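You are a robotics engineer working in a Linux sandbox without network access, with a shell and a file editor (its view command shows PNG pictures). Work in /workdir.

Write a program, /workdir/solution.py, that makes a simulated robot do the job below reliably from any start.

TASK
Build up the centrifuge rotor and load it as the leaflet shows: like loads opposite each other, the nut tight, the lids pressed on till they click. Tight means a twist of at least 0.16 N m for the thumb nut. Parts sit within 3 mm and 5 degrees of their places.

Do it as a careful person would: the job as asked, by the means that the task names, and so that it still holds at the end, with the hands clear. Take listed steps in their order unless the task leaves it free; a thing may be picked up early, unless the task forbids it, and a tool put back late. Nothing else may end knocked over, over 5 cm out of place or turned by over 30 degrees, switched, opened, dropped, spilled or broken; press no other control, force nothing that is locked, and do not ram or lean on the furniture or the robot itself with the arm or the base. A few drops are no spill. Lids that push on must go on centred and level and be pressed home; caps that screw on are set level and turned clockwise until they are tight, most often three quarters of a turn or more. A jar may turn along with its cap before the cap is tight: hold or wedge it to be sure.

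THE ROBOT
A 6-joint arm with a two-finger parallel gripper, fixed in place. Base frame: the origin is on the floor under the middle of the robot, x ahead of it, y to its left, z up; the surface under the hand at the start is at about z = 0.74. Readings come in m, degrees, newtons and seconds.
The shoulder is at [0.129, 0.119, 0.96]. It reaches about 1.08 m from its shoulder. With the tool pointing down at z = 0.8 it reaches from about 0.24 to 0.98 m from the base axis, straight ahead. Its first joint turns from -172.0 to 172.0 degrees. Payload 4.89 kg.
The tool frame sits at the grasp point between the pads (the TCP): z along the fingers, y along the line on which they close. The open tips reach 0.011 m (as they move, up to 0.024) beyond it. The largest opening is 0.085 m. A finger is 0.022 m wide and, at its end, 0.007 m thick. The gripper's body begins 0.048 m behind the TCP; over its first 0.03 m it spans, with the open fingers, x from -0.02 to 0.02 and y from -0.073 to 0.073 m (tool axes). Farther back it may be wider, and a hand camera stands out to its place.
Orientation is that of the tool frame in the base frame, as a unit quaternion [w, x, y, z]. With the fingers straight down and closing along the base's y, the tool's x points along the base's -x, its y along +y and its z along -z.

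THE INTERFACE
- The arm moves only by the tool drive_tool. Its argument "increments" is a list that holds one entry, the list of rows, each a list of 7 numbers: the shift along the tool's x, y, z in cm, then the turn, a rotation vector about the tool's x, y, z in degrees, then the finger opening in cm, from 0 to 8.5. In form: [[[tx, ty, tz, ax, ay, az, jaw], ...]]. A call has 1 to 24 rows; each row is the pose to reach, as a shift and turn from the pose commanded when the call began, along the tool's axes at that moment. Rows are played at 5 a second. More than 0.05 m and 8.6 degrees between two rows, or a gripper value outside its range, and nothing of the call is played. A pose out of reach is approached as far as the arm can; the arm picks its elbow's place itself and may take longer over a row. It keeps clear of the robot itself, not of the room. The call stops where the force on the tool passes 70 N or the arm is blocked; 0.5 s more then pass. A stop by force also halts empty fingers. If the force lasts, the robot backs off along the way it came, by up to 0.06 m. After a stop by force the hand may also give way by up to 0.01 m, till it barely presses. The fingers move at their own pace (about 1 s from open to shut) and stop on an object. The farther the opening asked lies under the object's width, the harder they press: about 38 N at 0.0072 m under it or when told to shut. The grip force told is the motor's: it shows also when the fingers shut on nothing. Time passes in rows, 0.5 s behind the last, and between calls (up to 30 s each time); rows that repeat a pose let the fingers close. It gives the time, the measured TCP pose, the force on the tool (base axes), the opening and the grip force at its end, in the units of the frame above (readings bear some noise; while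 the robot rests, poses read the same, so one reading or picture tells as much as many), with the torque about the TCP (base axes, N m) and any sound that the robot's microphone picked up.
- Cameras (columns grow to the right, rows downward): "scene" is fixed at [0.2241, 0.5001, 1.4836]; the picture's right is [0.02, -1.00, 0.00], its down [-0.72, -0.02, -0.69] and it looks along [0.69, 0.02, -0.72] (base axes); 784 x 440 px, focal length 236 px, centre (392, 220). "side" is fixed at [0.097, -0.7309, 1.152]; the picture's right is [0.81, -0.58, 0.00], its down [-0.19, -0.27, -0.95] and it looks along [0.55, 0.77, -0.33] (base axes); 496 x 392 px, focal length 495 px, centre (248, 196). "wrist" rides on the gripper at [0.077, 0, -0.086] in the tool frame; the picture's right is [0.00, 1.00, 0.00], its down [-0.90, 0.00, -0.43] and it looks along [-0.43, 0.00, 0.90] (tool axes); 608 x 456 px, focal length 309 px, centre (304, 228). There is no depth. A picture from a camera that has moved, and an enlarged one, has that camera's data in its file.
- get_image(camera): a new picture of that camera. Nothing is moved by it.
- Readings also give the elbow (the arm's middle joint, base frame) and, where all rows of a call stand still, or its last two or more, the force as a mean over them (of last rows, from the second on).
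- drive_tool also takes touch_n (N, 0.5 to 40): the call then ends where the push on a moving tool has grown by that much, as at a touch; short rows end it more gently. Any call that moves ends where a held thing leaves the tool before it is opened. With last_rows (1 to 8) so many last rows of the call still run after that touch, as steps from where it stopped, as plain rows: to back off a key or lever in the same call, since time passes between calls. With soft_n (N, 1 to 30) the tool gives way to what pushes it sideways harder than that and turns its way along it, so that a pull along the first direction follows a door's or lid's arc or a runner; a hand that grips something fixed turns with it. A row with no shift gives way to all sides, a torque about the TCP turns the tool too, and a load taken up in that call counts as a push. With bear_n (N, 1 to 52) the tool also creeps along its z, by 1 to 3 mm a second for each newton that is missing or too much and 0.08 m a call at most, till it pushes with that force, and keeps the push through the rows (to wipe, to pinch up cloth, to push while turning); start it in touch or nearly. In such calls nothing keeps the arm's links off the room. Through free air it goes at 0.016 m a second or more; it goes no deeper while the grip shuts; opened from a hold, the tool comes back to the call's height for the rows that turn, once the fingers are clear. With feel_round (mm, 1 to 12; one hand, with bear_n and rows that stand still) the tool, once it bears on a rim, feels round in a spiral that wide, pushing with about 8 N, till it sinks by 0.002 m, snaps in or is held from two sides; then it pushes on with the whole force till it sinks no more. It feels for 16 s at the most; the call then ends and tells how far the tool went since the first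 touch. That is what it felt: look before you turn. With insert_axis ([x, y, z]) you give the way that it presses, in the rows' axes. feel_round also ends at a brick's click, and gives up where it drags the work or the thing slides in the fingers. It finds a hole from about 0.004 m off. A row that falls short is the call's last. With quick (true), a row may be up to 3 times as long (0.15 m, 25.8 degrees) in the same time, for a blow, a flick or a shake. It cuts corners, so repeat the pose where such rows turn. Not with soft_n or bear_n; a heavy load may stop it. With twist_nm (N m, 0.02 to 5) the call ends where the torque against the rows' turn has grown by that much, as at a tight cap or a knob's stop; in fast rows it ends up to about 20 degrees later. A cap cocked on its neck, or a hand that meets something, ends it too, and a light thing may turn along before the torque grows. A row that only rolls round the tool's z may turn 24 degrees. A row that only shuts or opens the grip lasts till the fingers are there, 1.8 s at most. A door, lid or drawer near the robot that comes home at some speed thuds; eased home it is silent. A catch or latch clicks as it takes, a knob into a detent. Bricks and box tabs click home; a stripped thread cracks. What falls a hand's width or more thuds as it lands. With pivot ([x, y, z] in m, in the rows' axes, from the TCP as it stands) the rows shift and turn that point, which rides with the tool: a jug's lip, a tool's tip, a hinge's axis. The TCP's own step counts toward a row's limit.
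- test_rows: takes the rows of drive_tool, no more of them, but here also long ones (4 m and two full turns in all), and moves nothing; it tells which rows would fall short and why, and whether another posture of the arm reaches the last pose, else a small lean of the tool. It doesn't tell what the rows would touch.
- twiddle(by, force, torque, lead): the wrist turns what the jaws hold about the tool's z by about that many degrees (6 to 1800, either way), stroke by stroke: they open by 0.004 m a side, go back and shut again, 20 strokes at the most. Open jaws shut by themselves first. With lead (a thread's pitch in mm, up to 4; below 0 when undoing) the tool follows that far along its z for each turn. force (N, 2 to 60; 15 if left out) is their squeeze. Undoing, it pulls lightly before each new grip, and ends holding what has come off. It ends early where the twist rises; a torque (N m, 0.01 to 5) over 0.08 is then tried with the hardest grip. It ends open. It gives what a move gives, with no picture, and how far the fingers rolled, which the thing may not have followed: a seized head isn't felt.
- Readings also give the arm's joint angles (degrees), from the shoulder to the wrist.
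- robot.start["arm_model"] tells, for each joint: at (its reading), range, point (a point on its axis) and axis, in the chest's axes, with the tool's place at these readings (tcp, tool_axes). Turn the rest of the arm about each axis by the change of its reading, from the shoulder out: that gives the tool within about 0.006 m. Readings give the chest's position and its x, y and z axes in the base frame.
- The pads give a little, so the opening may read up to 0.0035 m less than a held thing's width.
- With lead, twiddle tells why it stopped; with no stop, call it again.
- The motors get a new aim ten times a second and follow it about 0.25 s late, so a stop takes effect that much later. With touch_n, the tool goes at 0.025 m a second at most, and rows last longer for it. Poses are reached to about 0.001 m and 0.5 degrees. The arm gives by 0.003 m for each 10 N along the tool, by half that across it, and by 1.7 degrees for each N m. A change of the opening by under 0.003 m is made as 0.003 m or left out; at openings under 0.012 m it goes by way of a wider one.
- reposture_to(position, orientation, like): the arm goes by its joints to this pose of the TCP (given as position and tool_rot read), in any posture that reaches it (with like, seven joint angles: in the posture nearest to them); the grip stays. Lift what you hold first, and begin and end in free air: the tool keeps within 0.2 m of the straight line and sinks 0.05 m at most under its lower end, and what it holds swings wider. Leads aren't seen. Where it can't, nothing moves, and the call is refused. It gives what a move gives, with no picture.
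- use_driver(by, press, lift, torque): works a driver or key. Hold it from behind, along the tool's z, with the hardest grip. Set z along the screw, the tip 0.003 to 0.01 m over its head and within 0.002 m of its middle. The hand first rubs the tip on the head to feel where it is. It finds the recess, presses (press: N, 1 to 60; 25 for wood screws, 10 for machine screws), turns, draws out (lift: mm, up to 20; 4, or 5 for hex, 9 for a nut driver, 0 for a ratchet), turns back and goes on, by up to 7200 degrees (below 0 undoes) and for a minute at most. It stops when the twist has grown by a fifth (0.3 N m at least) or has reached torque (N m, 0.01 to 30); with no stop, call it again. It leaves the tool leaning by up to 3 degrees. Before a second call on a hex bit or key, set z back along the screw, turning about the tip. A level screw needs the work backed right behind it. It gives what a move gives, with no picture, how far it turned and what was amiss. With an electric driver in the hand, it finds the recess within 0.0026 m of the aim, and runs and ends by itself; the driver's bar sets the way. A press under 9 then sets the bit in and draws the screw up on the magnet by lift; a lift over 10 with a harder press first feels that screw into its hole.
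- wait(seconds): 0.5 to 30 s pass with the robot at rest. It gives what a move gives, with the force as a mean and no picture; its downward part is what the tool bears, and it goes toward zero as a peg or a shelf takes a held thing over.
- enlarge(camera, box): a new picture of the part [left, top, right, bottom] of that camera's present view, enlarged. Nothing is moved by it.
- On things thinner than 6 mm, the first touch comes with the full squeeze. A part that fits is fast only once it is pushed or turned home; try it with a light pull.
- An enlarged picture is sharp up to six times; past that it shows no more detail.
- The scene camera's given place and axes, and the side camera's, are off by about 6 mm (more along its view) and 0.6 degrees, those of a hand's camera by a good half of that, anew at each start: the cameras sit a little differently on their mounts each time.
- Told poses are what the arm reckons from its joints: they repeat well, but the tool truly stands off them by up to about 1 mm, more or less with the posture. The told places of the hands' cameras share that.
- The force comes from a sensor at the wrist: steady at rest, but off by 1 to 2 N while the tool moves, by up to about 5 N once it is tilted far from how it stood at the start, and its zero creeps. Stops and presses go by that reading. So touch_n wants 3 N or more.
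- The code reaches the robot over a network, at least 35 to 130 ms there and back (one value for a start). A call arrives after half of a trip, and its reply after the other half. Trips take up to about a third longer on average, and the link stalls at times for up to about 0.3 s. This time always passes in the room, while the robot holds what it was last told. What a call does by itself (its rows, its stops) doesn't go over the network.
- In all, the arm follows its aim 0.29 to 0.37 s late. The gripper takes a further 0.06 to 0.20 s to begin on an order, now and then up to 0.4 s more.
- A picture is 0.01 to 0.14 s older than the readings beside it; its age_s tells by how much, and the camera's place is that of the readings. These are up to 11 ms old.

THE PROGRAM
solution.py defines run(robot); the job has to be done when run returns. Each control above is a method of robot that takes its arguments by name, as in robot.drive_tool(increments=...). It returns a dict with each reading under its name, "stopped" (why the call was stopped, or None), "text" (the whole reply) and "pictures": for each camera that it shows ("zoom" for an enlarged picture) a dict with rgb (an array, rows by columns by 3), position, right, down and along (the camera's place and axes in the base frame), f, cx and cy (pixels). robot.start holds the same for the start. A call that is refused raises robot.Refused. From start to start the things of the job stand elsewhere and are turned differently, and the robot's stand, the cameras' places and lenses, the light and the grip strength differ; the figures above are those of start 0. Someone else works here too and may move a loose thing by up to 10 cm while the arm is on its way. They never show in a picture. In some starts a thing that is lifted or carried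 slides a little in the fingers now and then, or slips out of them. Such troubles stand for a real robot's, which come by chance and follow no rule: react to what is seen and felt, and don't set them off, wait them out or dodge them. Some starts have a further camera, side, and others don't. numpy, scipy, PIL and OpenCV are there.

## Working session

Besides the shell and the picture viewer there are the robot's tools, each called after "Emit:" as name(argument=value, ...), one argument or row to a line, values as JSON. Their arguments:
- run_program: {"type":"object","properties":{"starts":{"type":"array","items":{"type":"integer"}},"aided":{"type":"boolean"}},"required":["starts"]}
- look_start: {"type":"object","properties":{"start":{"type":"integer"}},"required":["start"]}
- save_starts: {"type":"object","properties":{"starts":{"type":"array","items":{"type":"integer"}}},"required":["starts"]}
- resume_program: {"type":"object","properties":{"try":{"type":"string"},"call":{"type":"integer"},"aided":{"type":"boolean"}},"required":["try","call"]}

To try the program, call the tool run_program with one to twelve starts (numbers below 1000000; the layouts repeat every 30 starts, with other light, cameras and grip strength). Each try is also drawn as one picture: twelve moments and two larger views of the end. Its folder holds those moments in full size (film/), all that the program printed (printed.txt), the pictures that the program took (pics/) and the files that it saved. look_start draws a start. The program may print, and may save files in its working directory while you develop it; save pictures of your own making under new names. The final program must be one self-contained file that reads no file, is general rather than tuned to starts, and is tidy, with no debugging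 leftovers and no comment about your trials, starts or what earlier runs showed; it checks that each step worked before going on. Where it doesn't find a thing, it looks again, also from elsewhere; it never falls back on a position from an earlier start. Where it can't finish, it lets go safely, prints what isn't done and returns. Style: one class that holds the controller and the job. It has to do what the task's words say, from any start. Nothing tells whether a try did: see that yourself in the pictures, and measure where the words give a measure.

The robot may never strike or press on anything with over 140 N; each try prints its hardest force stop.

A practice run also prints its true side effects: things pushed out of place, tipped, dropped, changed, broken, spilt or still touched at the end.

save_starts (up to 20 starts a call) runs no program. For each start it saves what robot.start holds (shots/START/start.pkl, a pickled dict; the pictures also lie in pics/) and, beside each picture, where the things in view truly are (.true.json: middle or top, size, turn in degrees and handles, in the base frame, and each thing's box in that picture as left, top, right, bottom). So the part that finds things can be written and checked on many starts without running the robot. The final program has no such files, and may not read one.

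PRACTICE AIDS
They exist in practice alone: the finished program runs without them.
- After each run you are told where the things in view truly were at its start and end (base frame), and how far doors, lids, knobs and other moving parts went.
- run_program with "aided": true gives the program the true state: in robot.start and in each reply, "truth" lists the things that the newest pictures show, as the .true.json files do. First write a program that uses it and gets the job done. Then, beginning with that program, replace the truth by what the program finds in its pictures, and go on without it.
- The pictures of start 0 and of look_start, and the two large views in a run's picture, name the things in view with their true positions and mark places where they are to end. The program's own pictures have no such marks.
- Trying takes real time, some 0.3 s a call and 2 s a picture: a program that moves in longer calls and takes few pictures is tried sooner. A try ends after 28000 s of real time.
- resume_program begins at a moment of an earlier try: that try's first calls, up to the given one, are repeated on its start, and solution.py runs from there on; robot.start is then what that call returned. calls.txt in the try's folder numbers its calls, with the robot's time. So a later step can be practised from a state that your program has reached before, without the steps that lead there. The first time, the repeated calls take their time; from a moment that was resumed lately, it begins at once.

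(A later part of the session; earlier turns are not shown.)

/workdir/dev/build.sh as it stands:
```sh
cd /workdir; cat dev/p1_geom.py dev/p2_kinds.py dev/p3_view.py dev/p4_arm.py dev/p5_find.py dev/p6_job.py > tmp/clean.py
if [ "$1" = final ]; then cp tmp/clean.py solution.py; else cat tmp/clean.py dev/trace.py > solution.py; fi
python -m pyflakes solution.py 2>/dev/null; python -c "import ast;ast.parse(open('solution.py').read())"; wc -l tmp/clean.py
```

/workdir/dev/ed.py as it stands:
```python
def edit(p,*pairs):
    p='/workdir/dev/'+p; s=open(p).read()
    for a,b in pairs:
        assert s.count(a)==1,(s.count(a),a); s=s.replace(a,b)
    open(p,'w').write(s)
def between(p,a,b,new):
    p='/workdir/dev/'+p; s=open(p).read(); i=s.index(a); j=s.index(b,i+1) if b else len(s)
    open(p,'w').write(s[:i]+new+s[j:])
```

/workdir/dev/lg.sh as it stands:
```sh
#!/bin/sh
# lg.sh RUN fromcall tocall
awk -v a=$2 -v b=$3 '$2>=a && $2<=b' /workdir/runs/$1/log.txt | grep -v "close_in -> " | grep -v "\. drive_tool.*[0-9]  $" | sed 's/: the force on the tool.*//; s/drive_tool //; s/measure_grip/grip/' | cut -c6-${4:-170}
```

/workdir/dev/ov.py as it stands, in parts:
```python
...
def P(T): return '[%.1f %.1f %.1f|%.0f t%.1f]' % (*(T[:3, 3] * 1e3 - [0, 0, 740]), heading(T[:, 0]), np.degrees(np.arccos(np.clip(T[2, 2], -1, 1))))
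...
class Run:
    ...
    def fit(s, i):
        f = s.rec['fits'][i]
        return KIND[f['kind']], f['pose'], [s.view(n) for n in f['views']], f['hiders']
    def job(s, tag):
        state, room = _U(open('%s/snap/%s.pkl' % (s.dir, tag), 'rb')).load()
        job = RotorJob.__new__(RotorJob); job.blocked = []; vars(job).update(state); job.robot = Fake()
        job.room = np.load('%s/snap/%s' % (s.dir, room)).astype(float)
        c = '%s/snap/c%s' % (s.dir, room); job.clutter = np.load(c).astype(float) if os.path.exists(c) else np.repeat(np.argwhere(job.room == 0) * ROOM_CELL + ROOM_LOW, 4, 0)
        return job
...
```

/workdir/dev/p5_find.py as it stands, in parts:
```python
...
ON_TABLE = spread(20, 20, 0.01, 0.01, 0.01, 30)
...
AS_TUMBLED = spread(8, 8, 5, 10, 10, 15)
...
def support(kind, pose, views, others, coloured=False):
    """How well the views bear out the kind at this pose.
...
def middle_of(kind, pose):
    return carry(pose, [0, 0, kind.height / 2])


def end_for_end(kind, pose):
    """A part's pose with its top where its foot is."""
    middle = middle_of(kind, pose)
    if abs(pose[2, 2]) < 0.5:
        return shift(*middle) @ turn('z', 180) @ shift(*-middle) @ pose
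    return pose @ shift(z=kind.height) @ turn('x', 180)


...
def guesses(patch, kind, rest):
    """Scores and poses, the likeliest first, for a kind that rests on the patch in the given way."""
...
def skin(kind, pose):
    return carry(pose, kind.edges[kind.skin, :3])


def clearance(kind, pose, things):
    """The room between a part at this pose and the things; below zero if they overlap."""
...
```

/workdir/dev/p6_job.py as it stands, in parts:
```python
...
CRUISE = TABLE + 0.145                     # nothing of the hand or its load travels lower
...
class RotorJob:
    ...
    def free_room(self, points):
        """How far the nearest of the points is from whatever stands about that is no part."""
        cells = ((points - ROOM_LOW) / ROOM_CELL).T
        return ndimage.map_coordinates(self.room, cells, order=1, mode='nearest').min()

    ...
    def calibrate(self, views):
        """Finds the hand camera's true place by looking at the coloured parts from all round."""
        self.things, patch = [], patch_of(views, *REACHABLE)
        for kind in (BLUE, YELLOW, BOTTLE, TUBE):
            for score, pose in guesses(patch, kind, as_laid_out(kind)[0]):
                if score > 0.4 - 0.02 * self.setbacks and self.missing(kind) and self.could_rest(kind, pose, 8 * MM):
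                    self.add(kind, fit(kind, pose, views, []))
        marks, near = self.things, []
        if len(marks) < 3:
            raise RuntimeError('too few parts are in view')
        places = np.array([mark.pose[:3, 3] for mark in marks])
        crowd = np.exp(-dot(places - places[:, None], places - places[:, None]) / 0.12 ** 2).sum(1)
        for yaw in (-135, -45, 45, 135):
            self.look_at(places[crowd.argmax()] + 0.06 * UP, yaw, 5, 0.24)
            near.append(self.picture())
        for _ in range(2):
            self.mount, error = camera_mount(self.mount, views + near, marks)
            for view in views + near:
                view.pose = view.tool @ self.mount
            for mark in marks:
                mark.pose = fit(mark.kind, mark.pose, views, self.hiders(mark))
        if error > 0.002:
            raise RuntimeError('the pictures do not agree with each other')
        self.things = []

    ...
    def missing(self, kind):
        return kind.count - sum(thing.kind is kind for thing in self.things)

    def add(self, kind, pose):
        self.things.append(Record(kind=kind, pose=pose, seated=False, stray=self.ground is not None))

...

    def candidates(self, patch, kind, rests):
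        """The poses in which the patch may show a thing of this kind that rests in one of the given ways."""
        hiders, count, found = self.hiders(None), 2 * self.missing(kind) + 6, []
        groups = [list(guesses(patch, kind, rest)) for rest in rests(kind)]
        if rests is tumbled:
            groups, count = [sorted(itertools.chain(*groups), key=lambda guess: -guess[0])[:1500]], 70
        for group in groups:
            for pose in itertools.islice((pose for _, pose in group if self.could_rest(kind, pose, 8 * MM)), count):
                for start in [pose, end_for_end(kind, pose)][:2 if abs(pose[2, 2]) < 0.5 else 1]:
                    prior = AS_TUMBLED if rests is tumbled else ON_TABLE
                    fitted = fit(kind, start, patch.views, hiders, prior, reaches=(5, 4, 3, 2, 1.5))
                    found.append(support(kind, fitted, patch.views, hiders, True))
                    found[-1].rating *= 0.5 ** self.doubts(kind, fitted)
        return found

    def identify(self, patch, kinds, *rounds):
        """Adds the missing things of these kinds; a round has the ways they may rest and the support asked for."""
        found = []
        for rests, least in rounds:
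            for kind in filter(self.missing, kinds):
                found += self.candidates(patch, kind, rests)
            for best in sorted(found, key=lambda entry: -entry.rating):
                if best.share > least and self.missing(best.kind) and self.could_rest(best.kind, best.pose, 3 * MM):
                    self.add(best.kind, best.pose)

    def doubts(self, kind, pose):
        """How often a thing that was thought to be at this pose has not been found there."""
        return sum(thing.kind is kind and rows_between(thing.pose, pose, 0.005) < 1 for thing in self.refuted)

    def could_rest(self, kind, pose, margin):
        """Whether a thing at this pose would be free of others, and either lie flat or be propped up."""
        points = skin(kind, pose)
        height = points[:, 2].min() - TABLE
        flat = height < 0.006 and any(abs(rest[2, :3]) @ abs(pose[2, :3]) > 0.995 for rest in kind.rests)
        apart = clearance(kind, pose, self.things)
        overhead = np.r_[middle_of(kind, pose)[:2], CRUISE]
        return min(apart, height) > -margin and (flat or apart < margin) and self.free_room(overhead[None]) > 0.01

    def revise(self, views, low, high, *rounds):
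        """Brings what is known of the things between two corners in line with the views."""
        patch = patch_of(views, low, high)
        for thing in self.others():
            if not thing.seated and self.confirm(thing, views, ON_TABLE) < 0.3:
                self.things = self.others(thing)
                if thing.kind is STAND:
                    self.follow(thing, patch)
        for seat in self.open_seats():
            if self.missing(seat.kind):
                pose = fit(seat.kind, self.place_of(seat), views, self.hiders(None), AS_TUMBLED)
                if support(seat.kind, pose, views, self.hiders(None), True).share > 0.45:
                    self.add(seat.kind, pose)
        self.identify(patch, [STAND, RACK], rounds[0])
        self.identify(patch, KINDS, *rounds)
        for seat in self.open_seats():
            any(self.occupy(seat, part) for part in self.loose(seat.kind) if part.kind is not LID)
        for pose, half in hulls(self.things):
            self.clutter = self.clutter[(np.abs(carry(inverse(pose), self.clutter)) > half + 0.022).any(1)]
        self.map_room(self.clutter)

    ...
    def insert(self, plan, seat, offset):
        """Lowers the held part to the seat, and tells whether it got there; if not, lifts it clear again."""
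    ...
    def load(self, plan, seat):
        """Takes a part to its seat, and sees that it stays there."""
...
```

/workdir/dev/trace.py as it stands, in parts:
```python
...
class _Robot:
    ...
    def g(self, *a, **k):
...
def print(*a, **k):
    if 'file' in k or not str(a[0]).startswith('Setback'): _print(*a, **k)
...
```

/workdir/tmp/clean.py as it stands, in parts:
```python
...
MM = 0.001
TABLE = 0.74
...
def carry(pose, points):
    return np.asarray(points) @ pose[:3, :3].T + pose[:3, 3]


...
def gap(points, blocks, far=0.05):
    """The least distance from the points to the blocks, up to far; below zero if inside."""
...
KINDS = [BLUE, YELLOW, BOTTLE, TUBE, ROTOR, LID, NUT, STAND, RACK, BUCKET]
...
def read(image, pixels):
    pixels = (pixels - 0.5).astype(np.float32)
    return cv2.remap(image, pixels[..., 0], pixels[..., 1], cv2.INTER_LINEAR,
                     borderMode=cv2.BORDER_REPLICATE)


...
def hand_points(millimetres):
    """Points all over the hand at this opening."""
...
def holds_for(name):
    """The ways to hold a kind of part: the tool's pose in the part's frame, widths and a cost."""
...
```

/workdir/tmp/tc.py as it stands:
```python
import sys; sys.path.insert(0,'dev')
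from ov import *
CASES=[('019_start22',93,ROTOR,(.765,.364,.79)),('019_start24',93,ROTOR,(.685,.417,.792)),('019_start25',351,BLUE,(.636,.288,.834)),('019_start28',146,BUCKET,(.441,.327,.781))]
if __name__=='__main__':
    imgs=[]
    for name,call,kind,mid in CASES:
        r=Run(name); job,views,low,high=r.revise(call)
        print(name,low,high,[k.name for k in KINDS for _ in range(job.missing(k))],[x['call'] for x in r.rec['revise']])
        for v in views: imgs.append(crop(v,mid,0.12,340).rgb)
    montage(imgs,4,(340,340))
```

View /workdir/tmp/m.png

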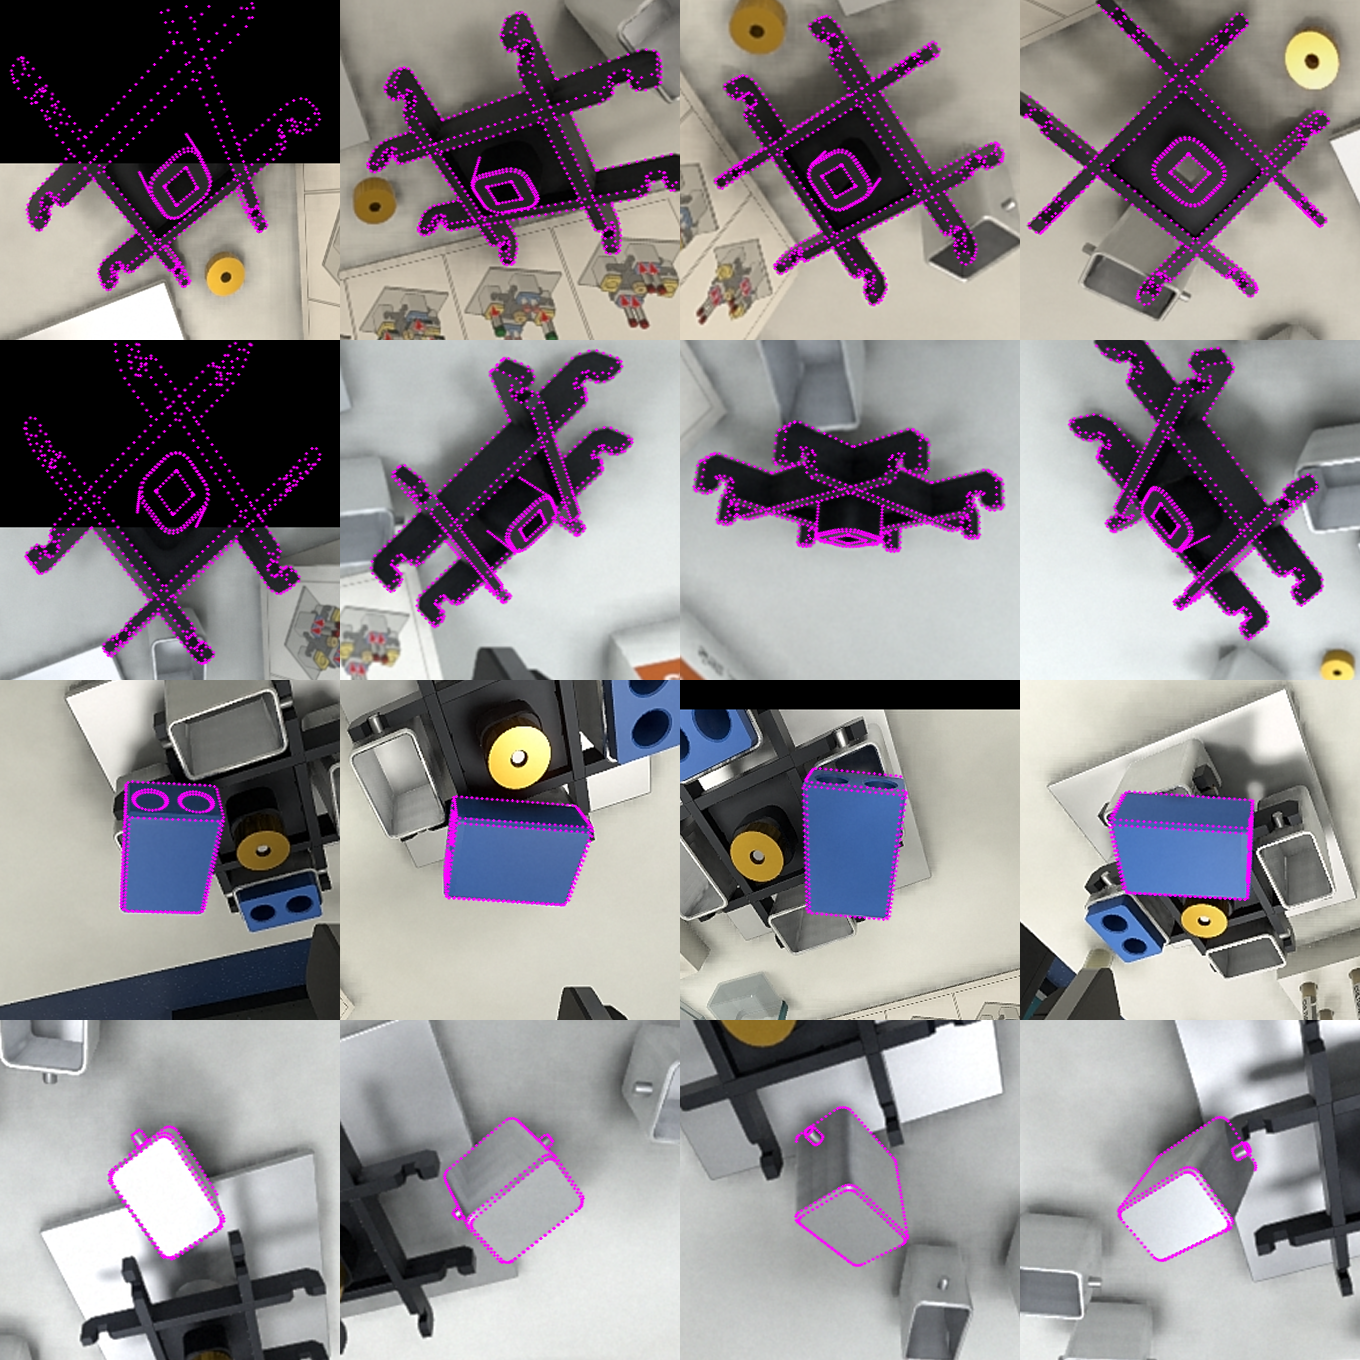

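```bash
cd /workdir; cp dev/p6_job.py old/p6_019.py; cp dev/p5_find.py old/p5_019.py; python - <<'E'
import sys; sys.path.insert(0,'dev')
from ed import *
between('p6_job.py','    def candidates(self','    def doubts(self','''    def candidates(self, patch, kind, rests):
        """The poses in which the patch may show a thing of this kind that rests in one of the given ways."""
        groups = [list(guesses(patch, kind, rest)) for rest in rests(kind)]
        if rests is tumbled:
            likely = sorted(itertools.chain(*groups), key=lambda guess: -guess[0])[:3000]
            likely = [(score * self.footing(kind, pose, 12 * MM), pose) for score, pose in likely]
            poses = [pose for score, pose in sorted(likely, key=lambda guess: -guess[0])[:300] if score > 0]
            prior, reaches = AS_TUMBLED, (8, 6, 5, 4, 3, 2, 1.5)
        else:
            groups = [(pose for _, pose in group if self.footing(kind, pose, 8 * MM)) for group in groups]
            poses = [pose for group in groups for pose in itertools.islice(group, 2 * self.missing(kind) + 6)]
            prior, reaches = ON_TABLE, (5, 4, 3, 2, 1.5)
        hiders, found = self.hiders(None), []
        for pose in poses + [end_for_end(kind, pose) for pose in poses if abs(pose[2, 2]) < 0.5]:
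            pose = fit(kind, pose, patch.views, hiders, prior, reaches=reaches)
            found.append(support(kind, pose, patch.views, hiders, True))
            found[-1].rating *= 0.5 ** self.doubts(kind, pose)
        return found

    def identify(self, patch, kinds, *rounds):
        """Adds the missing things of these kinds; a round has the ways they may rest and the support asked for."""
        found = []
        for rests, least in rounds:
            for kind in filter(self.missing, kinds):
                found += self.candidates(patch, kind, rests)
            for best in sorted(found, key=lambda entry: -entry.rating):
                if best.share > least and self.missing(best.kind):
                    if best.share * self.footing(best.kind, best.pose, 3 * MM) > least:
                        self.add(best.kind, best.pose)

''')
between('p6_job.py','    def could_rest(self','    def revise(self','''    def footing(self, kind, pose, margin):
        """How believable a pose is: not at all within other things, less if unpropped or far from the rest."""
        height, middle = skin(kind, pose)[:, 2].min() - TABLE, middle_of(kind, pose)
        apart = clearance(kind, pose, self.things)
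        if min(apart, height) < -margin or self.free_room(np.array([[*middle[:2], CRUISE]])) < 0.01:
            return 0.0
        flat = height < 0.006 and any(abs(rest[2, :3]) @ abs(pose[2, :3]) > 0.995 for rest in kind.rests)
        far = self.ground is not None and cv2.pointPolygonTest(self.ground, middle[:2].tolist(), True) < -0.15
        return 0.65 if far or not flat and apart > margin else 1.0

''')
edit('p6_job.py',('self.could_rest(kind, pose, 8 * MM):\n                    self.add','self.footing(kind, pose, 8 * MM):\n                    self.add'))
E
grep -n could_rest dev/*.py; sh dev/build.sh
cat > tmp/tc3.py <<'E'
import sys; sys.path.insert(0,'dev'); sys.path.insert(0,'tmp')
from ov import *
from tc import CASES
true=pickle.load(open('tmp/tc_true.pkl','rb'))
for name,call,kind,mid in [CASES[int(a)] for a in sys.argv[1:]]:
    r=Run(name); job,views,low,high=r.revise(call); t0=time.process_time()
    before=list(job.things); F=[]; c=job.candidates; job.candidates=lambda *a:(lambda x:(F.extend(x),x)[1])(c(*a))
    job.revise(views,low,high,(lying_flat,.42),(tumbled,.3))
    print(name,call,'true',P(true[name]),'%.0fs'%(time.process_time()-t0),'missing',[k.name for k in KINDS for _ in range(job.missing(k))])
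    print('   gone',[t.kind.name+P(t.pose) for t in before if not any(t is u for u in job.things)])
    print('   new ',[t.kind.name+P(t.pose)+''.join(' q%.2f r%.2f'%(f.share,f.rating) for f in F if f.pose is t.pose) for t in job.things if not any(t is u for u in before)],flush=True)
    for k in KINDS:
        fs=[f for f in sorted(F,key=lambda f:-f.rating) if f.kind is k]; seen=[]
        for f in fs:
            if len(seen)<4 and all(np.linalg.norm(middle_of(k,f.pose)-middle_of(k,g.pose))>0.01 or abs(f.pose[:3,2]@g.pose[:3,2]-1)>.05 for g in seen):
                seen.append(f); print('      ',k.name,P(f.pose),'q%.2f r%.2f'%(f.share,f.rating))
E
python tmp/tc3.py 0 2 > tmp/o1.txt & python tmp/tc3.py 1 3 > tmp/o2.txt; wait; cat tmp/o1.txt tmp/o2.txt
```

```text
1603 tmp/clean.py
019_start22 93 true [763.7 371.6 33.8|15 t27.0] 201s missing []
   gone ['bucket[734.6 417.5 -0.0|14 t0.0]']
   new  ['rotor[763.7 371.6 33.8|15 t27.0] q0.65 r1.45', 'bucket[714.7 445.5 -1.3|28 t1.1] q0.39 r0.14']
       rotor [763.7 371.6 33.8|15 t27.0] q0.65 r1.45
       rotor [767.5 359.1 57.9|-165 t151.8] q0.25 r0.13
       rotor [763.1 372.5 21.9|15 t16.5] q0.23 r0.10
       rotor [764.4 367.5 48.0|14 t179.0] q0.21 r0.03
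       bucket [714.7 445.5 -1.3|28 t1.1] q0.39 r0.14
       bucket [715.4 446.9 64.5|29 t178.5] q0.34 r0.09
       bucket [872.0 383.0 58.9|10 t111.8] q0.27 r0.03
       bucket [850.5 282.5 20.0|69 t90.0] q0.23 r0.02
019_start25 351 true [602.5 305.6 93.8|65 t90.0] 61s missing []
   gone []
   new  ['blue adapter[669.5 273.9 93.0|-115 t88.9] q0.71 r0.45']
       blue adapter [669.5 273.9 93.0|-115 t88.9] q0.71 r0.45
       blue adapter [602.5 305.6 93.8|65 t90.0] q0.58 r0.34
       blue adapter [665.3 265.8 83.3|104 t88.7] q0.41 r0.16
       blue adapter [606.6 311.8 87.2|-132 t90.8] q0.33 r0.10
019_start24 93 true [681.7 409.1 35.9|-159 t27.4] 78s missing []
   gone []
   new  ['rotor[681.7 409.1 35.9|-159 t27.4] q0.55 r0.97']
       rotor [681.7 409.1 35.9|-159 t27.4] q0.55 r0.97
       rotor [684.6 418.4 57.8|-63 t153.7] q0.25 r0.13
019_start28 146 true [438.6 335.6 71.9|-57 t164.1] 114s missing []
   gone []
   new  ['bucket[438.6 335.6 71.9|-57 t164.1] q0.62 r0.29']
       bucket [438.6 335.6 71.9|-57 t164.1] q0.62 r0.29
       bucket [380.3 299.7 20.0|14 t90.0] q0.26 r0.02
       bucket [395.8 235.3 20.0|-167 t90.0] q0.25 r0.02
       bucket [588.1 112.8 99.8|-36 t117.6] q0.30 r0.02
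```

```bash
cd /workdir; (python tmp/reg.py > tmp/o1.txt 2>&1 &) ; sh dev/lg.sh 019_start23 505 680 170 | grep -v 'travel\|look_at' | head -90
```

```text
 505      confirm -> lid q0.44 [341.1 460.7 -0.0|-37 t0.1] (-0.0 0.2 -0.0|-0.0 -0.0 -0.4) #170
 507      confirm -> lid q0.58 [341.0 460.7 -0.1|-37 t0.1] (-0.1 -0.0 -0.0|0.0 -0.0 0.4) #171
 511     take -> width 41.8 clock 995.5
 512      . drive z 197.5 [0.5, 0.0, 0.0] [0.0, 0.08, 0.0] 0.0572  {'heard': 'thud'}
 512      !! CHAOS lid [449.8 350.9 144.7|67 t0.3]
 512      !! insert the lid was dropped clock 999.7
 512  advance ======== lid 16 clock 999.7
 512   search [0.45  0.351 0.913]
 526     add -> lid[361.6 457.1 57.2|75 t180.0] q0.57 r0.21
 526    revise -> missing []
 526  advance ======== lid 16 clock 1017.8
 526    plan -> none
 526    plan -> none
 527    plan -> cost 7.5 (hold 1.5 w60 take 3.1 o78 lean 44 leave 2.8 o74 lean 42) [361.6 457.1 57.2|75 t180.0]
 531     confirm -> lid q0.71 [359.0 456.9 57.0|75 t180.0] (-0.7 -2.1 0.2|-0.0 0.0 -0.3) #178
 536     !! take the lid did not come between the fingers clock 1041.6
 536  advance ======== lid 16 clock 1041.6
 536   search [0.359 0.457 0.768]
 550     add -> lid[361.8 456.5 57.2|75 t180.0] q0.54 r0.25
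 550    revise -> missing []
 550  advance ======== lid 16 clock 1057.8
 550    plan -> none
 550    plan -> none
 551    plan -> cost 7.4 (hold 1.5 w60 take 2.1 o78 lean 29 leave 3.8 o74 lean 57) [361.8 456.5 57.2|75 t180.0]
 556     confirm -> lid q0.72 [361.0 456.4 57.1|75 t179.9] (0.0 -0.8 0.1|-0.1 -0.0 0.3) #184
 561     !! take the lid did not come between the fingers clock 1086.3
 561  advance ======== lid 16 clock 1086.3
 561   search [0.361 0.456 0.768]
 575     confirm -> stand q0.43 [536.8 282.5 -0.0|1 t0.1] (-0.5 -0.1 0.0|0.0 0.0 0.1) #185
 575     add -> lid[362.9 457.1 57.2|75 t180.0] q0.57 r0.24
 575    revise -> missing []
 575  advance ======== lid 16 clock 1104.1
 575    plan -> none
 575    plan -> none
 576    plan -> cost 8.0 (hold 2.0 w60 take 3.1 o78 lean 45 leave 2.8 o74 lean 42) [362.9 457.1 57.2|75 t180.0]
 581     confirm -> lid q0.77 [362.2 456.4 57.0|75 t179.9] (-0.5 -0.4 0.2|-0.1 0.0 -0.1) #191
 586     !! take the lid did not come between the fingers clock 1133.4
 586  advance ======== lid 16 clock 1133.4
 586   search [0.362 0.456 0.768]
 600     add -> lid[363.0 456.6 57.2|75 t180.0] q0.55 r0.26
 600    revise -> missing []
 600  advance ======== lid 16 clock 1150.8
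 600    plan -> none
 600    plan -> none
 601    plan -> cost 8.0 (hold 2.0 w60 take 2.1 o78 lean 29 leave 3.8 o74 lean 57) [363.0 456.6 57.2|75 t180.0]
 606     confirm -> lid q0.79 [362.4 456.4 57.1|75 t179.9] (-0.1 -0.6 0.1|-0.1 0.0 -0.1) #198
 611     !! take the lid did not come between the fingers clock 1181.0
 611  advance ======== lid 16 clock 1181.0
 611   search [0.362 0.456 0.769]
 625     add -> lid[363.0 456.5 57.2|75 t180.0] q0.54 r0.25
 625    revise -> missing []
 625  advance ======== lid 16 clock 1197.1
 625    plan -> none
 625    plan -> none
 626    plan -> cost 8.5 (hold 2.5 w60 take 3.1 o78 lean 44 leave 2.8 o74 lean 42) [363.0 456.5 57.2|75 t180.0]
 631     confirm -> lid q0.71 [361.3 456.3 57.1|75 t180.0] (-0.3 -1.3 0.1|-0.0 0.0 -0.3) #204
 635    take -> width 61.6 clock 1224.0
 638     grip -> q0.71 (-1.7 0.0 2.6|-0.2 0.1 0.2) foot [-1.7 -0.1  2.7] #205
 641     . drive 4 z 37.3 [0.3, -1.1, 2.4] [0.29, -0.19, -0.08] 0.0598 stopped in row 7: F  
 644     confirm -> lid q0.79 [449.0 543.1 23.6|140 t92.6] (-0.3 0.1 -0.9|-0.0 -0.0 -0.0) #206
 644  advance ======== lid 16 clock 1241.5
 644    plan -> none
 645    plan -> cost 7.7 (hold 1.5 w60 take 3.2 o78 lean 47 leave 3.0 o74 lean 45) [449.0 543.1 23.6|140 t92.6]
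 650     confirm -> lid q0.71 [449.4 543.3 23.6|140 t92.7] (-0.1 0.0 0.6|-0.0 0.1 0.0) #208
 654    take -> width 59.8 clock 1259.9
 657     grip -> q0.81 (0.8 0.0 0.9|0.1 -0.0 0.1) foot [ 0.7 -0.1  0.9] #209
 660     . drive 4 z 45.8 [-0.1, -0.8, 2.5] [0.26, -0.21, -0.03] 0.0598 stopped in row 7: F  
 663     confirm -> lid q0.77 [340.2 460.2 -0.0|143 t0.1] (0.3 -0.2 -0.0|-0.1 0.0 -0.0) #210
 663  advance ======== lid 16 clock 1277.3
 664    plan -> cost 0.3 (hold 0.0 w42 take 0.2 o60 lean 0 leave 0.1 o50 lean 0) [340.2 460.2 -0.0|143 t0.1]
 668      confirm -> lid q0.61 [340.6 460.5 -0.1|-37 t0.1] (-0.3 0.1 -0.0|0.0 -0.0 0.5) #212
 672     take -> width 41.8 clock 1293.2
 674      confirm -> bucket q0.64 [470.4 282.7 11.6|91 t0.0] (0.4 -0.1 0.0|-0.0 0.0 -0.1) #213
 675      grip -> q0.74 (0.2 0.0 0.3|0.1 -0.0 -0.0) foot [ 0.2 -0.   0.3] #214
 679      grip -> q0.66 (0.2 0.0 0.3|0.1 -0.0 -0.0) foot [ 0.2 -0.   0.3] #215
```

```bash
cd /workdir; cat tmp/rep.py; python tmp/rep.py 019_start23 531 537; python tmp/rep.py 019_start23 556 562;  python tmp/rep.py 019_start23 581 587; python tmp/rep.py 019_start23 631 637; sh dev/lg.sh 019_start21 840 960 170 | grep -v 'travel\|look_at' | head -70
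```

```text
import sys,pickle
r=pickle.load(open('/workdir/runs/%s/rec.pkl'%sys.argv[1],'rb'))
for i in range(int(sys.argv[2]),int(sys.argv[3])+1):
    n,kw,rep=r['replies'][i-1]
    if rep=='refused': print(i,n,'refused'); continue
    print(i,n,len(kw['increments'][0]) if 'increments' in kw else '',{k:v for k,v in kw.items() if k!='increments'},*[rep.get(k,'') for k in ('clock','position','force','grip_width','grip_force','joint angles','heard')],(rep.get('stopped') or '')[:int(sys.argv[4]) if len(sys.argv)>4 else 80])
531 enlarge  {'camera': 'wrist', 'box': [196, 166, 414, 330]}        
532 drive_tool 3 {'touch_n': 5} 1033.2 [0.3208, 0.4677, 0.7988] [2.5, 0.0, -0.9] 0.0785 0.0 [64.7, 35.0, 0.0, 120.5, 165.3, 134.6, 75.9]  
533 drive_tool 12 {'touch_n': 5} 1036.3 [0.3505, 0.4592, 0.7671] [2.2, -0.1, -0.8] 0.0785 0.1 [60.9, 40.1, 0.0, 120.8, 175.2, 132.9, 69.7]  
534 drive_tool 2 {} 1038.2 [0.3506, 0.4592, 0.7673] [2.6, 0.0, -0.2] 0.0644 40.4 [60.9, 40.1, 0.0, 120.8, 175.2, 133.0, 69.8]  
535 drive_tool 2 {} 1039.7 [0.3506, 0.4592, 0.7674] [2.7, -0.2, -0.4] 0.0788 0.0 [60.9, 40.1, 0.0, 120.8, 175.2, 133.0, 69.8]  
536 drive_tool 5 {} 1041.6 [0.3136, 0.4686, 0.8062] [2.6, -0.9, -1.1] 0.0788 0.1 [65.2, 33.5, 0.0, 121.2, 165.0, 133.9, 75.6]  
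537 drive_tool 3 {} 1042.9 [0.3135, 0.4685, 0.9025] [2.4, -0.6, -2.0] 0.0788 0.1 [65.2, 20.8, 0.0, 119.4, 150.6, 133.8, 75.5]  
556 enlarge  {'camera': 'wrist', 'box': [186, 160, 422, 337]}        
557 drive_tool 3 {'touch_n': 5} 1078.1 [0.3336, 0.4635, 0.8078] [1.8, -0.2, -0.6] 0.0785 0.0 [57.5, 28.0, 0.0, 120.7, 158.5, 118.6, 70.4]  
558 drive_tool 12 {'touch_n': 5} 1081.3 [0.3556, 0.4584, 0.769] [2.2, -0.4, -0.5] 0.0785 0.1 [55.0, 33.9, 0.0, 120.7, 165.9, 118.0, 67.2]  
559 drive_tool 2 {} 1083.0 [0.3555, 0.4584, 0.769] [1.8, -0.3, 0.0] 0.0637 40.8 [55.2, 33.9, 0.0, 120.5, 165.4, 118.3, 67.2]  
560 drive_tool 2 {} 1084.6 [0.3555, 0.4584, 0.769] [2.3, -0.1, -0.2] 0.0788 0.0 [55.2, 33.9, 0.0, 120.5, 165.4, 118.3, 67.2]  
561 drive_tool 5 {} 1086.3 [0.3283, 0.4654, 0.8165] [3.0, 0.4, -1.3] 0.0788 0.1 [58.2, 26.8, 0.0, 120.4, 156.6, 118.8, 70.6]  
562 drive_tool 2 {} 1087.5 [0.3288, 0.4658, 0.9023] [2.2, -0.4, -1.0] 0.0788 0.1 [58.1, 16.7, 0.0, 117.3, 143.4, 118.8, 70.5]  
581 enlarge  {'camera': 'wrist', 'box': [196, 151, 414, 315]}        
582 drive_tool 3 {'touch_n': 5} 1125.2 [0.3236, 0.467, 0.8069] [2.6, 0.1, -0.6] 0.0785 0.0 [64.3, 33.8, 0.0, 120.6, 164.8, 134.3, 75.0]  
583 drive_tool 12 {'touch_n': 5} 1128.4 [0.3551, 0.4592, 0.7751] [2.1, -0.4, -0.8] 0.0785 0.1 [60.6, 39.2, 0.0, 120.5, 173.9, 133.2, 70.1]  
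584 drive_tool 2 {} 1130.1 [0.3551, 0.4582, 0.7756] [2.8, -0.3, -0.4] 0.0637 41.3 [60.5, 39.1, 0.0, 120.6, 174.1, 133.2, 70.0]  
585 drive_tool 2 {} 1131.7 [0.3551, 0.4582, 0.7756] [2.7, -0.3, -0.8] 0.0781 0.0 [60.5, 39.1, 0.0, 120.6, 174.1, 133.2, 70.0]  
586 drive_tool 5 {} 1133.4 [0.3173, 0.468, 0.8144] [2.5, -1.0, -1.0] 0.0781 0.1 [64.9, 32.6, 0.0, 120.9, 163.7, 134.1, 75.9]  
587 drive_tool 2 {} 1134.6 [0.3174, 0.4681, 0.9027] [2.7, 0.1, -1.6] 0.0781 0.2 [64.9, 21.0, 0.0, 119.1, 150.4, 134.0, 75.8]  
631 enlarge  {'camera': 'wrist', 'box': [197, 164, 412, 325]}        
632 drive_tool 3 {'touch_n': 5} 1217.8 [0.3208, 0.4674, 0.8022] [2.3, 0.0, -0.8] 0.0781 0.1 [64.6, 34.4, 0.0, 120.9, 166.0, 134.1, 75.2]  
633 drive_tool 12 {'touch_n': 5} 1220.9 [0.3502, 0.459, 0.7697] [2.3, -0.2, -0.6] 0.0781 0.1 [61.1, 39.9, 0.0, 120.7, 174.4, 133.4, 70.6]  
634 drive_tool 2 {} 1222.6 [0.3501, 0.4591, 0.7699] [2.5, 0.1, 0.7] 0.0616 40.8 [61.2, 39.9, 0.0, 120.5, 173.8, 133.7, 70.6]  
635 drive_tool 3 {} 1224.0 [0.3499, 0.4594, 0.81] [2.4, -0.1, -1.5] 0.0616 41.1 [61.2, 34.1, 0.0, 120.8, 168.3, 133.7, 70.6]  
636 drive_tool 21 {} 1229.2 [0.4311, 0.5263, 1.0049] [0.0, 0.1, 0.8] 0.0612 41.1 [46.4, 44.7, 0.0, 45.9, 55.9, 99.5, 5.7]  
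637 drive_tool 7 {} 1231.4 [0.4301, 0.5209, 0.9182] [-0.1, -1.1, 1.7] 0.0598 37.7 [44.2, 50.8, 0.0, 48.7, 57.3, 94.4, -4.3]  
 844      confirm -> stand q0.42 [494.2 213.0 -0.0|0 t0.2] (0.1 2.3 0.0|-0.0 0.0 -0.2) #203
 844      confirm -> lid q0.45 [679.8 -371.5 23.6|-102 t92.6] (0.3 -0.0 -0.3|-0.0 -0.0 0.0) #205
 844      add -> lid[-62.3 -418.1 57.2|4 t180.0] q0.45 r0.03
 844     revise -> missing []
 844  advance ======== lid 18 clock 1555.7
 844    plan -> none
 845    plan -> cost 8.2 (hold 1.5 w60 take 3.7 o78 lean 47 leave 3.0 o74 lean 45) [679.8 -371.5 23.6|-102 t92.6]
 850     confirm -> lid q0.59 [679.5 -371.3 23.6|-102 t92.6] (-0.0 -0.1 0.2|-0.0 0.1 -0.0) #207
 854    take -> width 59.6 clock 1601.8
 857     grip -> q0.79 (-0.3 0.1 1.0|0.1 -0.0 0.0) foot [-0.3  0.   1. ] #208
 860     . drive 4 z 46.0 [-0.1, 0.3, 0.6] [-0.03, -0.01, 0.0] 0.0596 stopped in row 7: F  
 863     confirm -> lid q0.74 [610.0 -169.8 -0.1|45 t0.0] (0.1 0.3 -0.1|0.0 -0.0 0.3) #209
 863  advance ======== lid 18 clock 1619.5
 864    plan -> cost 0.1 (hold 0.0 w42 take 0.1 o60 lean 0 leave 0.0 o50 lean 0) [610.0 -169.8 -0.1|45 t0.0]
 867      confirm -> lid q0.44 [609.7 -169.7 -0.1|45 t0.0] (-0.2 0.3 -0.0|0.0 0.0 -0.0) #210
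 869      confirm -> lid q0.56 [609.6 -169.7 -0.1|45 t0.0] (-0.0 0.0 -0.0|0.0 -0.0 0.0) #211
 873     take -> width 41.6 clock 1636.4
 875      confirm -> bucket q0.62 [495.3 147.0 11.5|0 t0.0] (0.5 -0.9 0.0|0.0 0.0 -0.2) #212
 876      grip -> q0.61 (-0.4 0.1 -0.6|-0.1 -0.1 0.1) foot [-0.5  0.1 -0.6] #213
 880      grip -> q0.60 (-0.5 0.1 -0.5|-0.1 -0.1 0.1) foot [-0.6  0.1 -0.5] #214
 883      . drive 6 z 128.3 [0.3, -0.2, 1.7] [0.09, 0.22, -0.02] 0.0416 stopped in row 3: F  
 884     insert -> False left 30.5
 886      confirm -> bucket q0.48 [495.7 146.7 11.5|-1 t0.0] (0.4 -0.3 -0.0|0.0 0.0 -0.8) #215
 887      grip -> q0.61 (-0.4 0.1 -0.6|-0.1 -0.1 0.1) foot [-0.5  0.1 -0.6] #216
 891      grip -> q0.61 (-0.5 0.1 -0.6|-0.1 -0.1 0.0) foot [-0.5  0.2 -0.6] #217
 894      . drive 6 z 128.2 [0.5, 0.6, 1.1] [0.08, 0.23, 0.01] 0.0416 stopped in row 4: F  
 895     insert -> False left 30.3
 897      confirm -> bucket q0.58 [496.3 146.9 11.5|0 t0.0] (0.6 0.2 0.0|0.0 0.0 0.6) #218
 898      grip -> q0.58 (-0.4 0.1 -0.7|-0.1 -0.1 0.1) foot [-0.5  0.1 -0.7] #219
 902      grip -> q0.59 (-0.4 0.1 -0.6|-0.1 -0.1 0.0) foot [-0.5  0.1 -0.6] #220
 904      . drive 8 z 134.7 [0.9, 0.2, 2.0] [-0.01, 0.27, -0.03] 0.0416 stopped in row 4: F  
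 905      . drive 6 z 134.5 [0.7, -0.5, 2.6] [0.09, 0.19, -0.03] 0.0416 stopped in row 4: F  
 906     insert -> False left 30.3
 908      confirm -> bucket q0.59 [496.5 146.8 11.5|0 t0.1] (0.2 -0.1 -0.0|0.0 0.0 0.3) #221
 909      grip -> q0.62 (-0.5 0.0 -0.6|-0.1 -0.1 0.1) foot [-0.6  0.1 -0.6] #222
 913      grip -> q0.62 (-0.5 0.1 -0.5|-0.1 -0.1 0.0) foot [-0.6  0.1 -0.5] #223
 916      . drive 6 z 125.2 [0.3, 0.1, 2.2] [0.01, 0.3, -0.01] 0.0416 stopped in row 6: F  
 917      . drive 26 z 123.9 [1.8, -0.1, 3.2] [0.07, 0.27, 0.01] 0.0416 stopped in row 10: F {'heard': 'snap'}
 917     insert -> True left 0.5
 920     confirm -> lid q0.36 [496.9 147.3 71.2|-2 t0.0] (0.4 0.5 -0.0|-0.0 -0.0 -1.9) #224
 920     occupy -> seat err (0.0 0.0 0.0|0.0 0.0 -0.0)
 920  advance ======== lid 19 clock 1694.2
 920    plan -> none
 920    plan -> none
 921    plan -> cost 7.9 (hold 1.5 w60 take 4.0 o78 lean 59 leave 2.3 o74 lean 27) [-62.3 -418.1 57.2|4 t180.0]
 924     confirm -> lid q0.21 [-58.2 -424.6 57.2|1 t180.0] (3.6 6.8 0.0|-0.0 -0.0 3.1) #225
 924     !! take the lid is not where it was clock 1703.7
 924  advance ======== lid 19 clock 1703.7
 924   search [-0.062 -0.418  0.769]
 927     . test_rows {'would fall short': "row 1, 2, 3 (row 1: the arm would meet the robot's body; short by 0.015 m and 20.0 degrees; no clear posture reaches the l
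 928     . test_rows {'would fall short': "row 1, 2, 3 (row 1: the arm would meet the robot's body; short by 0.022 m and 21.0 degrees; no clear posture reaches the l
 929     . test_rows {'would fall short': "row 1, 2, 3 (row 1: the arm would meet the robot's body; short by 0.013 m and 14.0 degrees; no clear posture reaches the l
 930     . test_rows {'would fall short': "row 1, 2, 3 (row 1: the arm would meet the robot's body; short by 0.007 m and 12.0 degrees; no clear posture reaches the l
 931     . test_rows {'would fall short': "row 1, 2, 3 (row 1: the arm would meet the robot's body; short by 0.013 m and 11.0 degrees; no clear posture reaches the l
 932     . test_rows {'would fall short': "row 1, 2, 3 (row 1: the arm would meet the robot's body; short by 0.033 m and 22.0 degrees; no clear posture reaches the l
 933     . test_rows {'would fall short': "row 1, 2, 3 (row 1: the arm would meet the robot's body; short by 0.021 m and 15.0 degrees; no clear posture reaches the l
 934     . test_rows {'would fall short': "row 1, 2, 3 (row 1: the arm would meet the robot's body; short by 0.011 m and 12.0 degrees; no clear posture reaches the l
 935     . test_rows {'would fall short': "row 1, 2, 3 (row 1: the arm would meet the robot's body; short by 0.019 m and 13.0 degrees; no clear posture reaches the l
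 936     . test_rows {'would fall short': "row 1, 2, 3 (row 1: the arm would meet the robot's body; short by 0.004 m and 4.0 degrees; no clear posture reaches the la
 937     . test_rows {'would fall short': "row 1, 2, 3 (row 1: the arm would meet the robot's body; short by 0.025 m and 22.0 degrees; no clear posture reaches the l
 938     . test_rows {'would fall short': "row 1, 2, 3 (row 1: the arm would meet the robot's body; short by 0.023 m and 15.0 degrees; no clear posture reaches the l
 939     . test_rows {'would fall short': "row 1, 2, 3 (row 1: the arm would meet the robot's body; short by 0.004 m and 11.0 degrees; no clear posture reaches the l
 940     . test_rows {'would fall short': "row 1, 2, 3 (row 1: the arm would meet the robot's body; short by 0.032 m and 16.0 degrees; another posture of the arm rea
 941     . test_rows {'would fall short': "row 1, 2, 3 (row 1: the arm would meet the robot's body; short by 0.029 m and 14.0 degrees; another posture of the arm rea
 942     . test_rows {'would fall short': "row 1, 2, 3 (row 1: the arm would meet the robot's body; short by 0.009 m and 6.0 degrees; no clear posture reaches the la
 943     . test_rows {'would fall short': "row 1, 2, 3 (row 1: the arm would meet the robot's body; short by 0.032 m and 23.0 degrees; no clear posture reaches the l
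 944     . test_rows {'would fall short': "row 1, 2, 3 (row 1: the arm would meet the robot's body; short by 0.035 m and 17.0 degrees; no clear posture reaches the l
 945     . test_rows {'would fall short': "row 1, 2, 3 (row 1: the arm would meet the robot's body; short by 0.003 m and 4.0 degrees; no clear posture reaches the la
 946     . test_rows {'would fall short': "row 2, 3 (row 2: the arm would meet the robot's body; short by 0.033 m and 29.0 degrees; no clear posture reaches the last
 947     . test_rows {'would fall short': "row 1, 2, 3 (row 1: the arm would meet the robot's body; short by 0.034 m and 19.0 degrees; another posture of the arm rea
```

```bash
cd /workdir; sleep 60; cat tmp/o1.txt; cat > tmp/far.py <<'E'
import sys,re; sys.path.insert(0,'dev')
from ov import *
for d in sorted(glob.glob('runs/01[4-9]_start*')):
    if not os.path.exists(d+'/log.txt'): continue
    L=open(d+'/log.txt').read(); adds=re.findall(r'add -> ([a-z ]+)\[(\S+) (\S+) (\S+)\|\S+ \S+\] q(\S+) r(\S+)',L)
    snaps=sorted(glob.glob(d+'/snap/a*.pkl'),key=lambda f:int(f.split('/a')[-1][:-4]))
    if not adds or not snaps: continue
    try: g=Run(d.split('/')[-1]).job(snaps[-1].split('/')[-1][:-4]).ground
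    except Exception as e: continue
    if g is None: continue
    print(d[5:],' '.join('%s d%d q%s r%s;'%(a[0][:3],-1000*cv2.pointPolygonTest(g,(float(a[1])/1e3,float(a[2])/1e3),True),a[4],a[5]) for a in adds))
E
python tmp/far.py
```

```text
015_start27 183 4 missing ['bucket'] true [794.7 88.0 0.0|134 t0.0] 12s
   gone []
   new  ['bucket[794.8 88.0 -0.0|134 t0.0] q0.55 r0.31']
015_start27 207 4 missing ['bucket'] true [853.0 -86.0 0.0|11 t0.0] 11s
   gone []
   new  ['bucket[853.1 -85.9 -0.0|10 t0.0] q0.58 r0.33']
015_start27 253 4 missing ['bucket'] true [936.6 154.4 20.0|-106 t90.0] 8s
   gone []
   new  ['bucket[936.8 154.6 20.0|-106 t90.0] q0.56 r0.22']
015_start4 191 4 missing ['bucket'] true [539.3 363.6 0.0|168 t0.0] 13s
   gone []
   new  ['bucket[539.3 363.7 -0.0|168 t0.0] q0.48 r0.25']
015_start4 310 32 missing ['bucket'] true [539.3 363.6 0.0|168 t0.0] 42s
   gone []
   new  ['bucket[539.7 364.0 -0.0|168 t0.0] q0.48 r0.28']
015_start5 215 4 missing ['bucket'] true [520.0 573.6 20.0|148 t90.0] 7s
   gone []
   new  ['bucket[517.9 575.0 20.0|148 t90.0] q0.49 r0.18']
016_start1 bot d-91 q0.58 r0.20;
017_start12 buc d-67 q0.57 r0.30;
017_start9 buc d-56 q0.50 r0.25; blu d0 q0.71 r0.40;
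018_start12 blu d-131 q0.69 r0.42; blu d-131 q0.67 r0.44; blu d-131 q0.69 r0.42; lid d-54 q0.60 r0.49;
018_start16 lid d-73 q0.55 r0.43;
018_start17 nut d-57 q0.74 r0.10;
018_start18 nut d-149 q0.74 r0.17;
018_start19 buc d-108 q0.55 r0.30;
018_start20 rot d2 q0.60 r1.39;
019_start21 tub d-115 q0.58 r0.10; lid d-90 q0.57 r0.32; lid d90 q0.50 r0.26; lid d535 q0.45 r0.03; sta d-122 q0.33 r0.35; lid d533 q0.45 r0.02;
019_start22 buc d-18 q0.39 r0.14;
019_start23 rot d35 q0.63 r1.45; buc d-47 q0.47 r0.22; lid d-69 q0.57 r0.21; lid d-69 q0.54 r0.25; lid d-70 q0.57 r0.24; lid d-70 q0.55 r0.26; lid d-70 q0.54 r0.25;
019_start24 buc d-56 q0.33 r0.15;
019_start25 nut d-90 q0.73 r0.15; buc d-108 q0.61 r0.26; buc d-108 q0.53 r0.22;
019_start26 rot d-143 q0.53 r1.09; blu d-20 q0.54 r0.30; tub d-139 q0.48 r0.07;
019_start28 lid d0 q0.54 r0.33; buc d14 q0.28 r0.08;
```

```bash
cd /workdir; cat > tmp/hl.py <<'E'
import sys; sys.path.insert(0,'dev')
from ov import *
for k in KINDS:
    H=holds_for(k.name)
    if not H: continue
    print(k.name,len(H))
    by=collections.defaultdict(list)
    for h in H:
        lean=round(np.degrees(np.arccos(-h.tool[2,2]))); pen=gap(carry(h.tool,hand_points(h.width)),k.hull)*1e3
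        by[h.width,h.cost].append('%d%s'%(lean,'' if pen>-0.8 else '(%.1f)'%pen))
    for key,v in by.items(): print('  ',key,' '.join(sorted(set(v),key=lambda s:int(s.split('(')[0]))))
E
python tmp/hl.py
```

```text
blue adapter 220
   (33, 0.0) 0 15 30 45 60 75 90 105 120 135
   (33, 1.0) 0 15 30 45 60 75 90 105 120 135
   (33, 0.5) 0 15 30 45 60 75 90 105 120 135 150 165 180
   (33, 1.5) 0 15 30 45 60 75 90 105 120 135 150 165 180
   (33, 2.5) 0 15 30 45 60 75 90 105 120 135 150 165 180
   (51, 1.5) 0 15 30 45 60 75 90 105 120 135
   (51, 2.5) 0 15 30 45 60 75 90 105 120 135
   (51, 2.0) 0 15 30 45 60 75 90 105 120 135 150 165 180
   (51, 3.0) 0 15 30 45 60 75 90 105 120 135 150 165 180
   (51, 4.0) 0 15 30 45 60 75 90 105 120 135 150 165 180
yellow adapter 220
   (33, 0.0) 0 15 30 45 60 75 90 105 120 135
   (33, 1.0) 0 15 30 45 60 75 90 105 120 135
   (33, 0.5) 0 15 30 45 60 75 90 105 120 135 150 165 180
   (33, 1.5) 0 15 30 45 60 75 90 105 120 135 150 165 180
   (33, 2.5) 0 15 30 45 60 75 90 105 120 135 150 165 180
   (51, 1.5) 0 15 30 45 60 75 90 105 120 135
   (51, 2.5) 0 15 30 45 60 75 90 105 120 135
   (51, 2.0) 0 15 30 45 60 75 90 105 120 135 150 165 180
   (51, 3.0) 0 15 30 45 60 75 90 105 120 135 150 165 180
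   (51, 4.0) 0 15 30 45 60 75 90 105 120 135 150 165 180
bottle 198
   (27, 0.0) 0 15 30 45 60 75 90 105 120 135 150
   (27, 1.0) 0 15 30 45 60 75 90 105 120 135 150
   (27, 2.0) 0 15 30 45 60 75 90 105 120 135 150
   (24, 1.5) 0 15 30 45 60 75 90 105 120 135 150 165 180
   (24, 2.5) 0 15 30 45 60 75 90 105 120 135 150 165 180
   (24, 3.5) 0 15 30 45 60 75 90 105 120 135 150 165 180
   (24, 2.0) 30 45 60 75 90 105 120 135 150 165 180
   (24, 3.0) 30 45 60 75 90 105 120 135 150 165 180
   (24, 4.0) 30 45 60 75 90 105 120 135 150 165 180
tube 198
   (19, 0.0) 0 15 30 45 60 75 90 105 120 135 150
   (19, 1.0) 0 15 30 45 60 75 90 105 120 135 150
   (19, 2.0) 0 15 30 45 60 75 90 105 120 135 150
   (16, 1.5) 0 15 30 45 60 75 90 105 120 135 150 165 180
   (16, 2.5) 0 15 30 45 60 75 90 105 120 135 150 165 180
   (16, 3.5) 0 15 30 45 60 75 90 105 120 135 150 165 180
   (16, 2.0) 30 45 60 75 90 105 120 135 150 165 180
   (16, 3.0) 30 45 60 75 90 105 120 135 150 165 180
   (16, 4.0) 30 45 60 75 90 105 120 135 150 165 180
rotor 19
   (32, 2.0) 0 15 30 45 60
   (32, 1.0) 0 15 30 45
   (32, 0.0) 0 15
lid 216
   (42, 0.0) 0 15 30 45 60 75 90 105 120(-2.3) 135(-2.3) 150(-2.3) 165(-2.3) 180(-2.0)
   (42, 1.0) 0 15 30 45 60 75 90 105 120(-1.1) 135(-2.3) 150(-2.3) 165(-2.3) 180(-2.3)
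   (42, 2.0) 0 15 30 45 60 75 90 105 120(-2.3) 135(-2.3) 150(-2.3) 165(-2.3) 180(-2.3)
   (60, 1.5) 0 15 30 45 60 75 90 105 120 135(-2.2) 150(-2.2) 165(-2.2) 180(-2.0)
   (60, 2.5) 0 15 30 45 60 75 90 105 120(-0.9) 135(-2.2) 150(-2.2) 165(-2.2) 180(-2.2)
   (60, 3.5) 0 15 30 45 60 75 90 105 120 135(-2.2) 150(-2.2) 165(-2.2) 180(-2.2)
   (60, 2.0) 0 15 30 45 60 75 90 105 120(-2.2) 135(-2.2) 150(-2.2) 165(-2.2) 180(-2.2)
   (60, 3.0) 0 15 30 45 60 75 90 105 120(-2.2) 135(-2.2) 150(-2.2) 165(-2.2) 180(-2.2)
   (60, 4.0) 0 15 30 45 60 75 90 105 120(-2.0) 135(-2.2) 150(-2.2) 165(-2.2) 180(-2.2)
nut 48
   (30, 0.0) 0 15 30 45 60 75 90 105 120 135 150 165 180
   (30, 1.0) 0 15 30 45 60 75 90 105 120 135 150 165 180
bucket 199
   (40, 0.0) 0 15 30 45 60 75 90 105 120
   (40, 1.0) 0 15 30 45 60 75 90 105 120
   (40, 2.0) 0 15 30 45 60 75 90 105 120
   (40, 0.5) 0 15 30 45 60 75 90 105 120 135 150 165 180
   (40, 1.5) 0 15 30 45 60 75 90 105 120 135 150 165 180
   (40, 2.5) 0 15 30 45 60 75 90 105 120 135 150 165 180
   (58, 2.5) 0 15 30 45 60(-1.5) 75(-2.4) 105(-1.9)
   (58, 1.5) 0 15 30 45(-1.4) 105(-2.0)
   (58, 2.0) 30(-2.5) 45 60 75 90 105 120 135 150 165 180
   (58, 3.0) 30(-1.3) 60 75 90 105 120 135 150 165 180
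   (58, 4.0) 30(-1.0) 60 75 90 105 120 135 150 165 180
```

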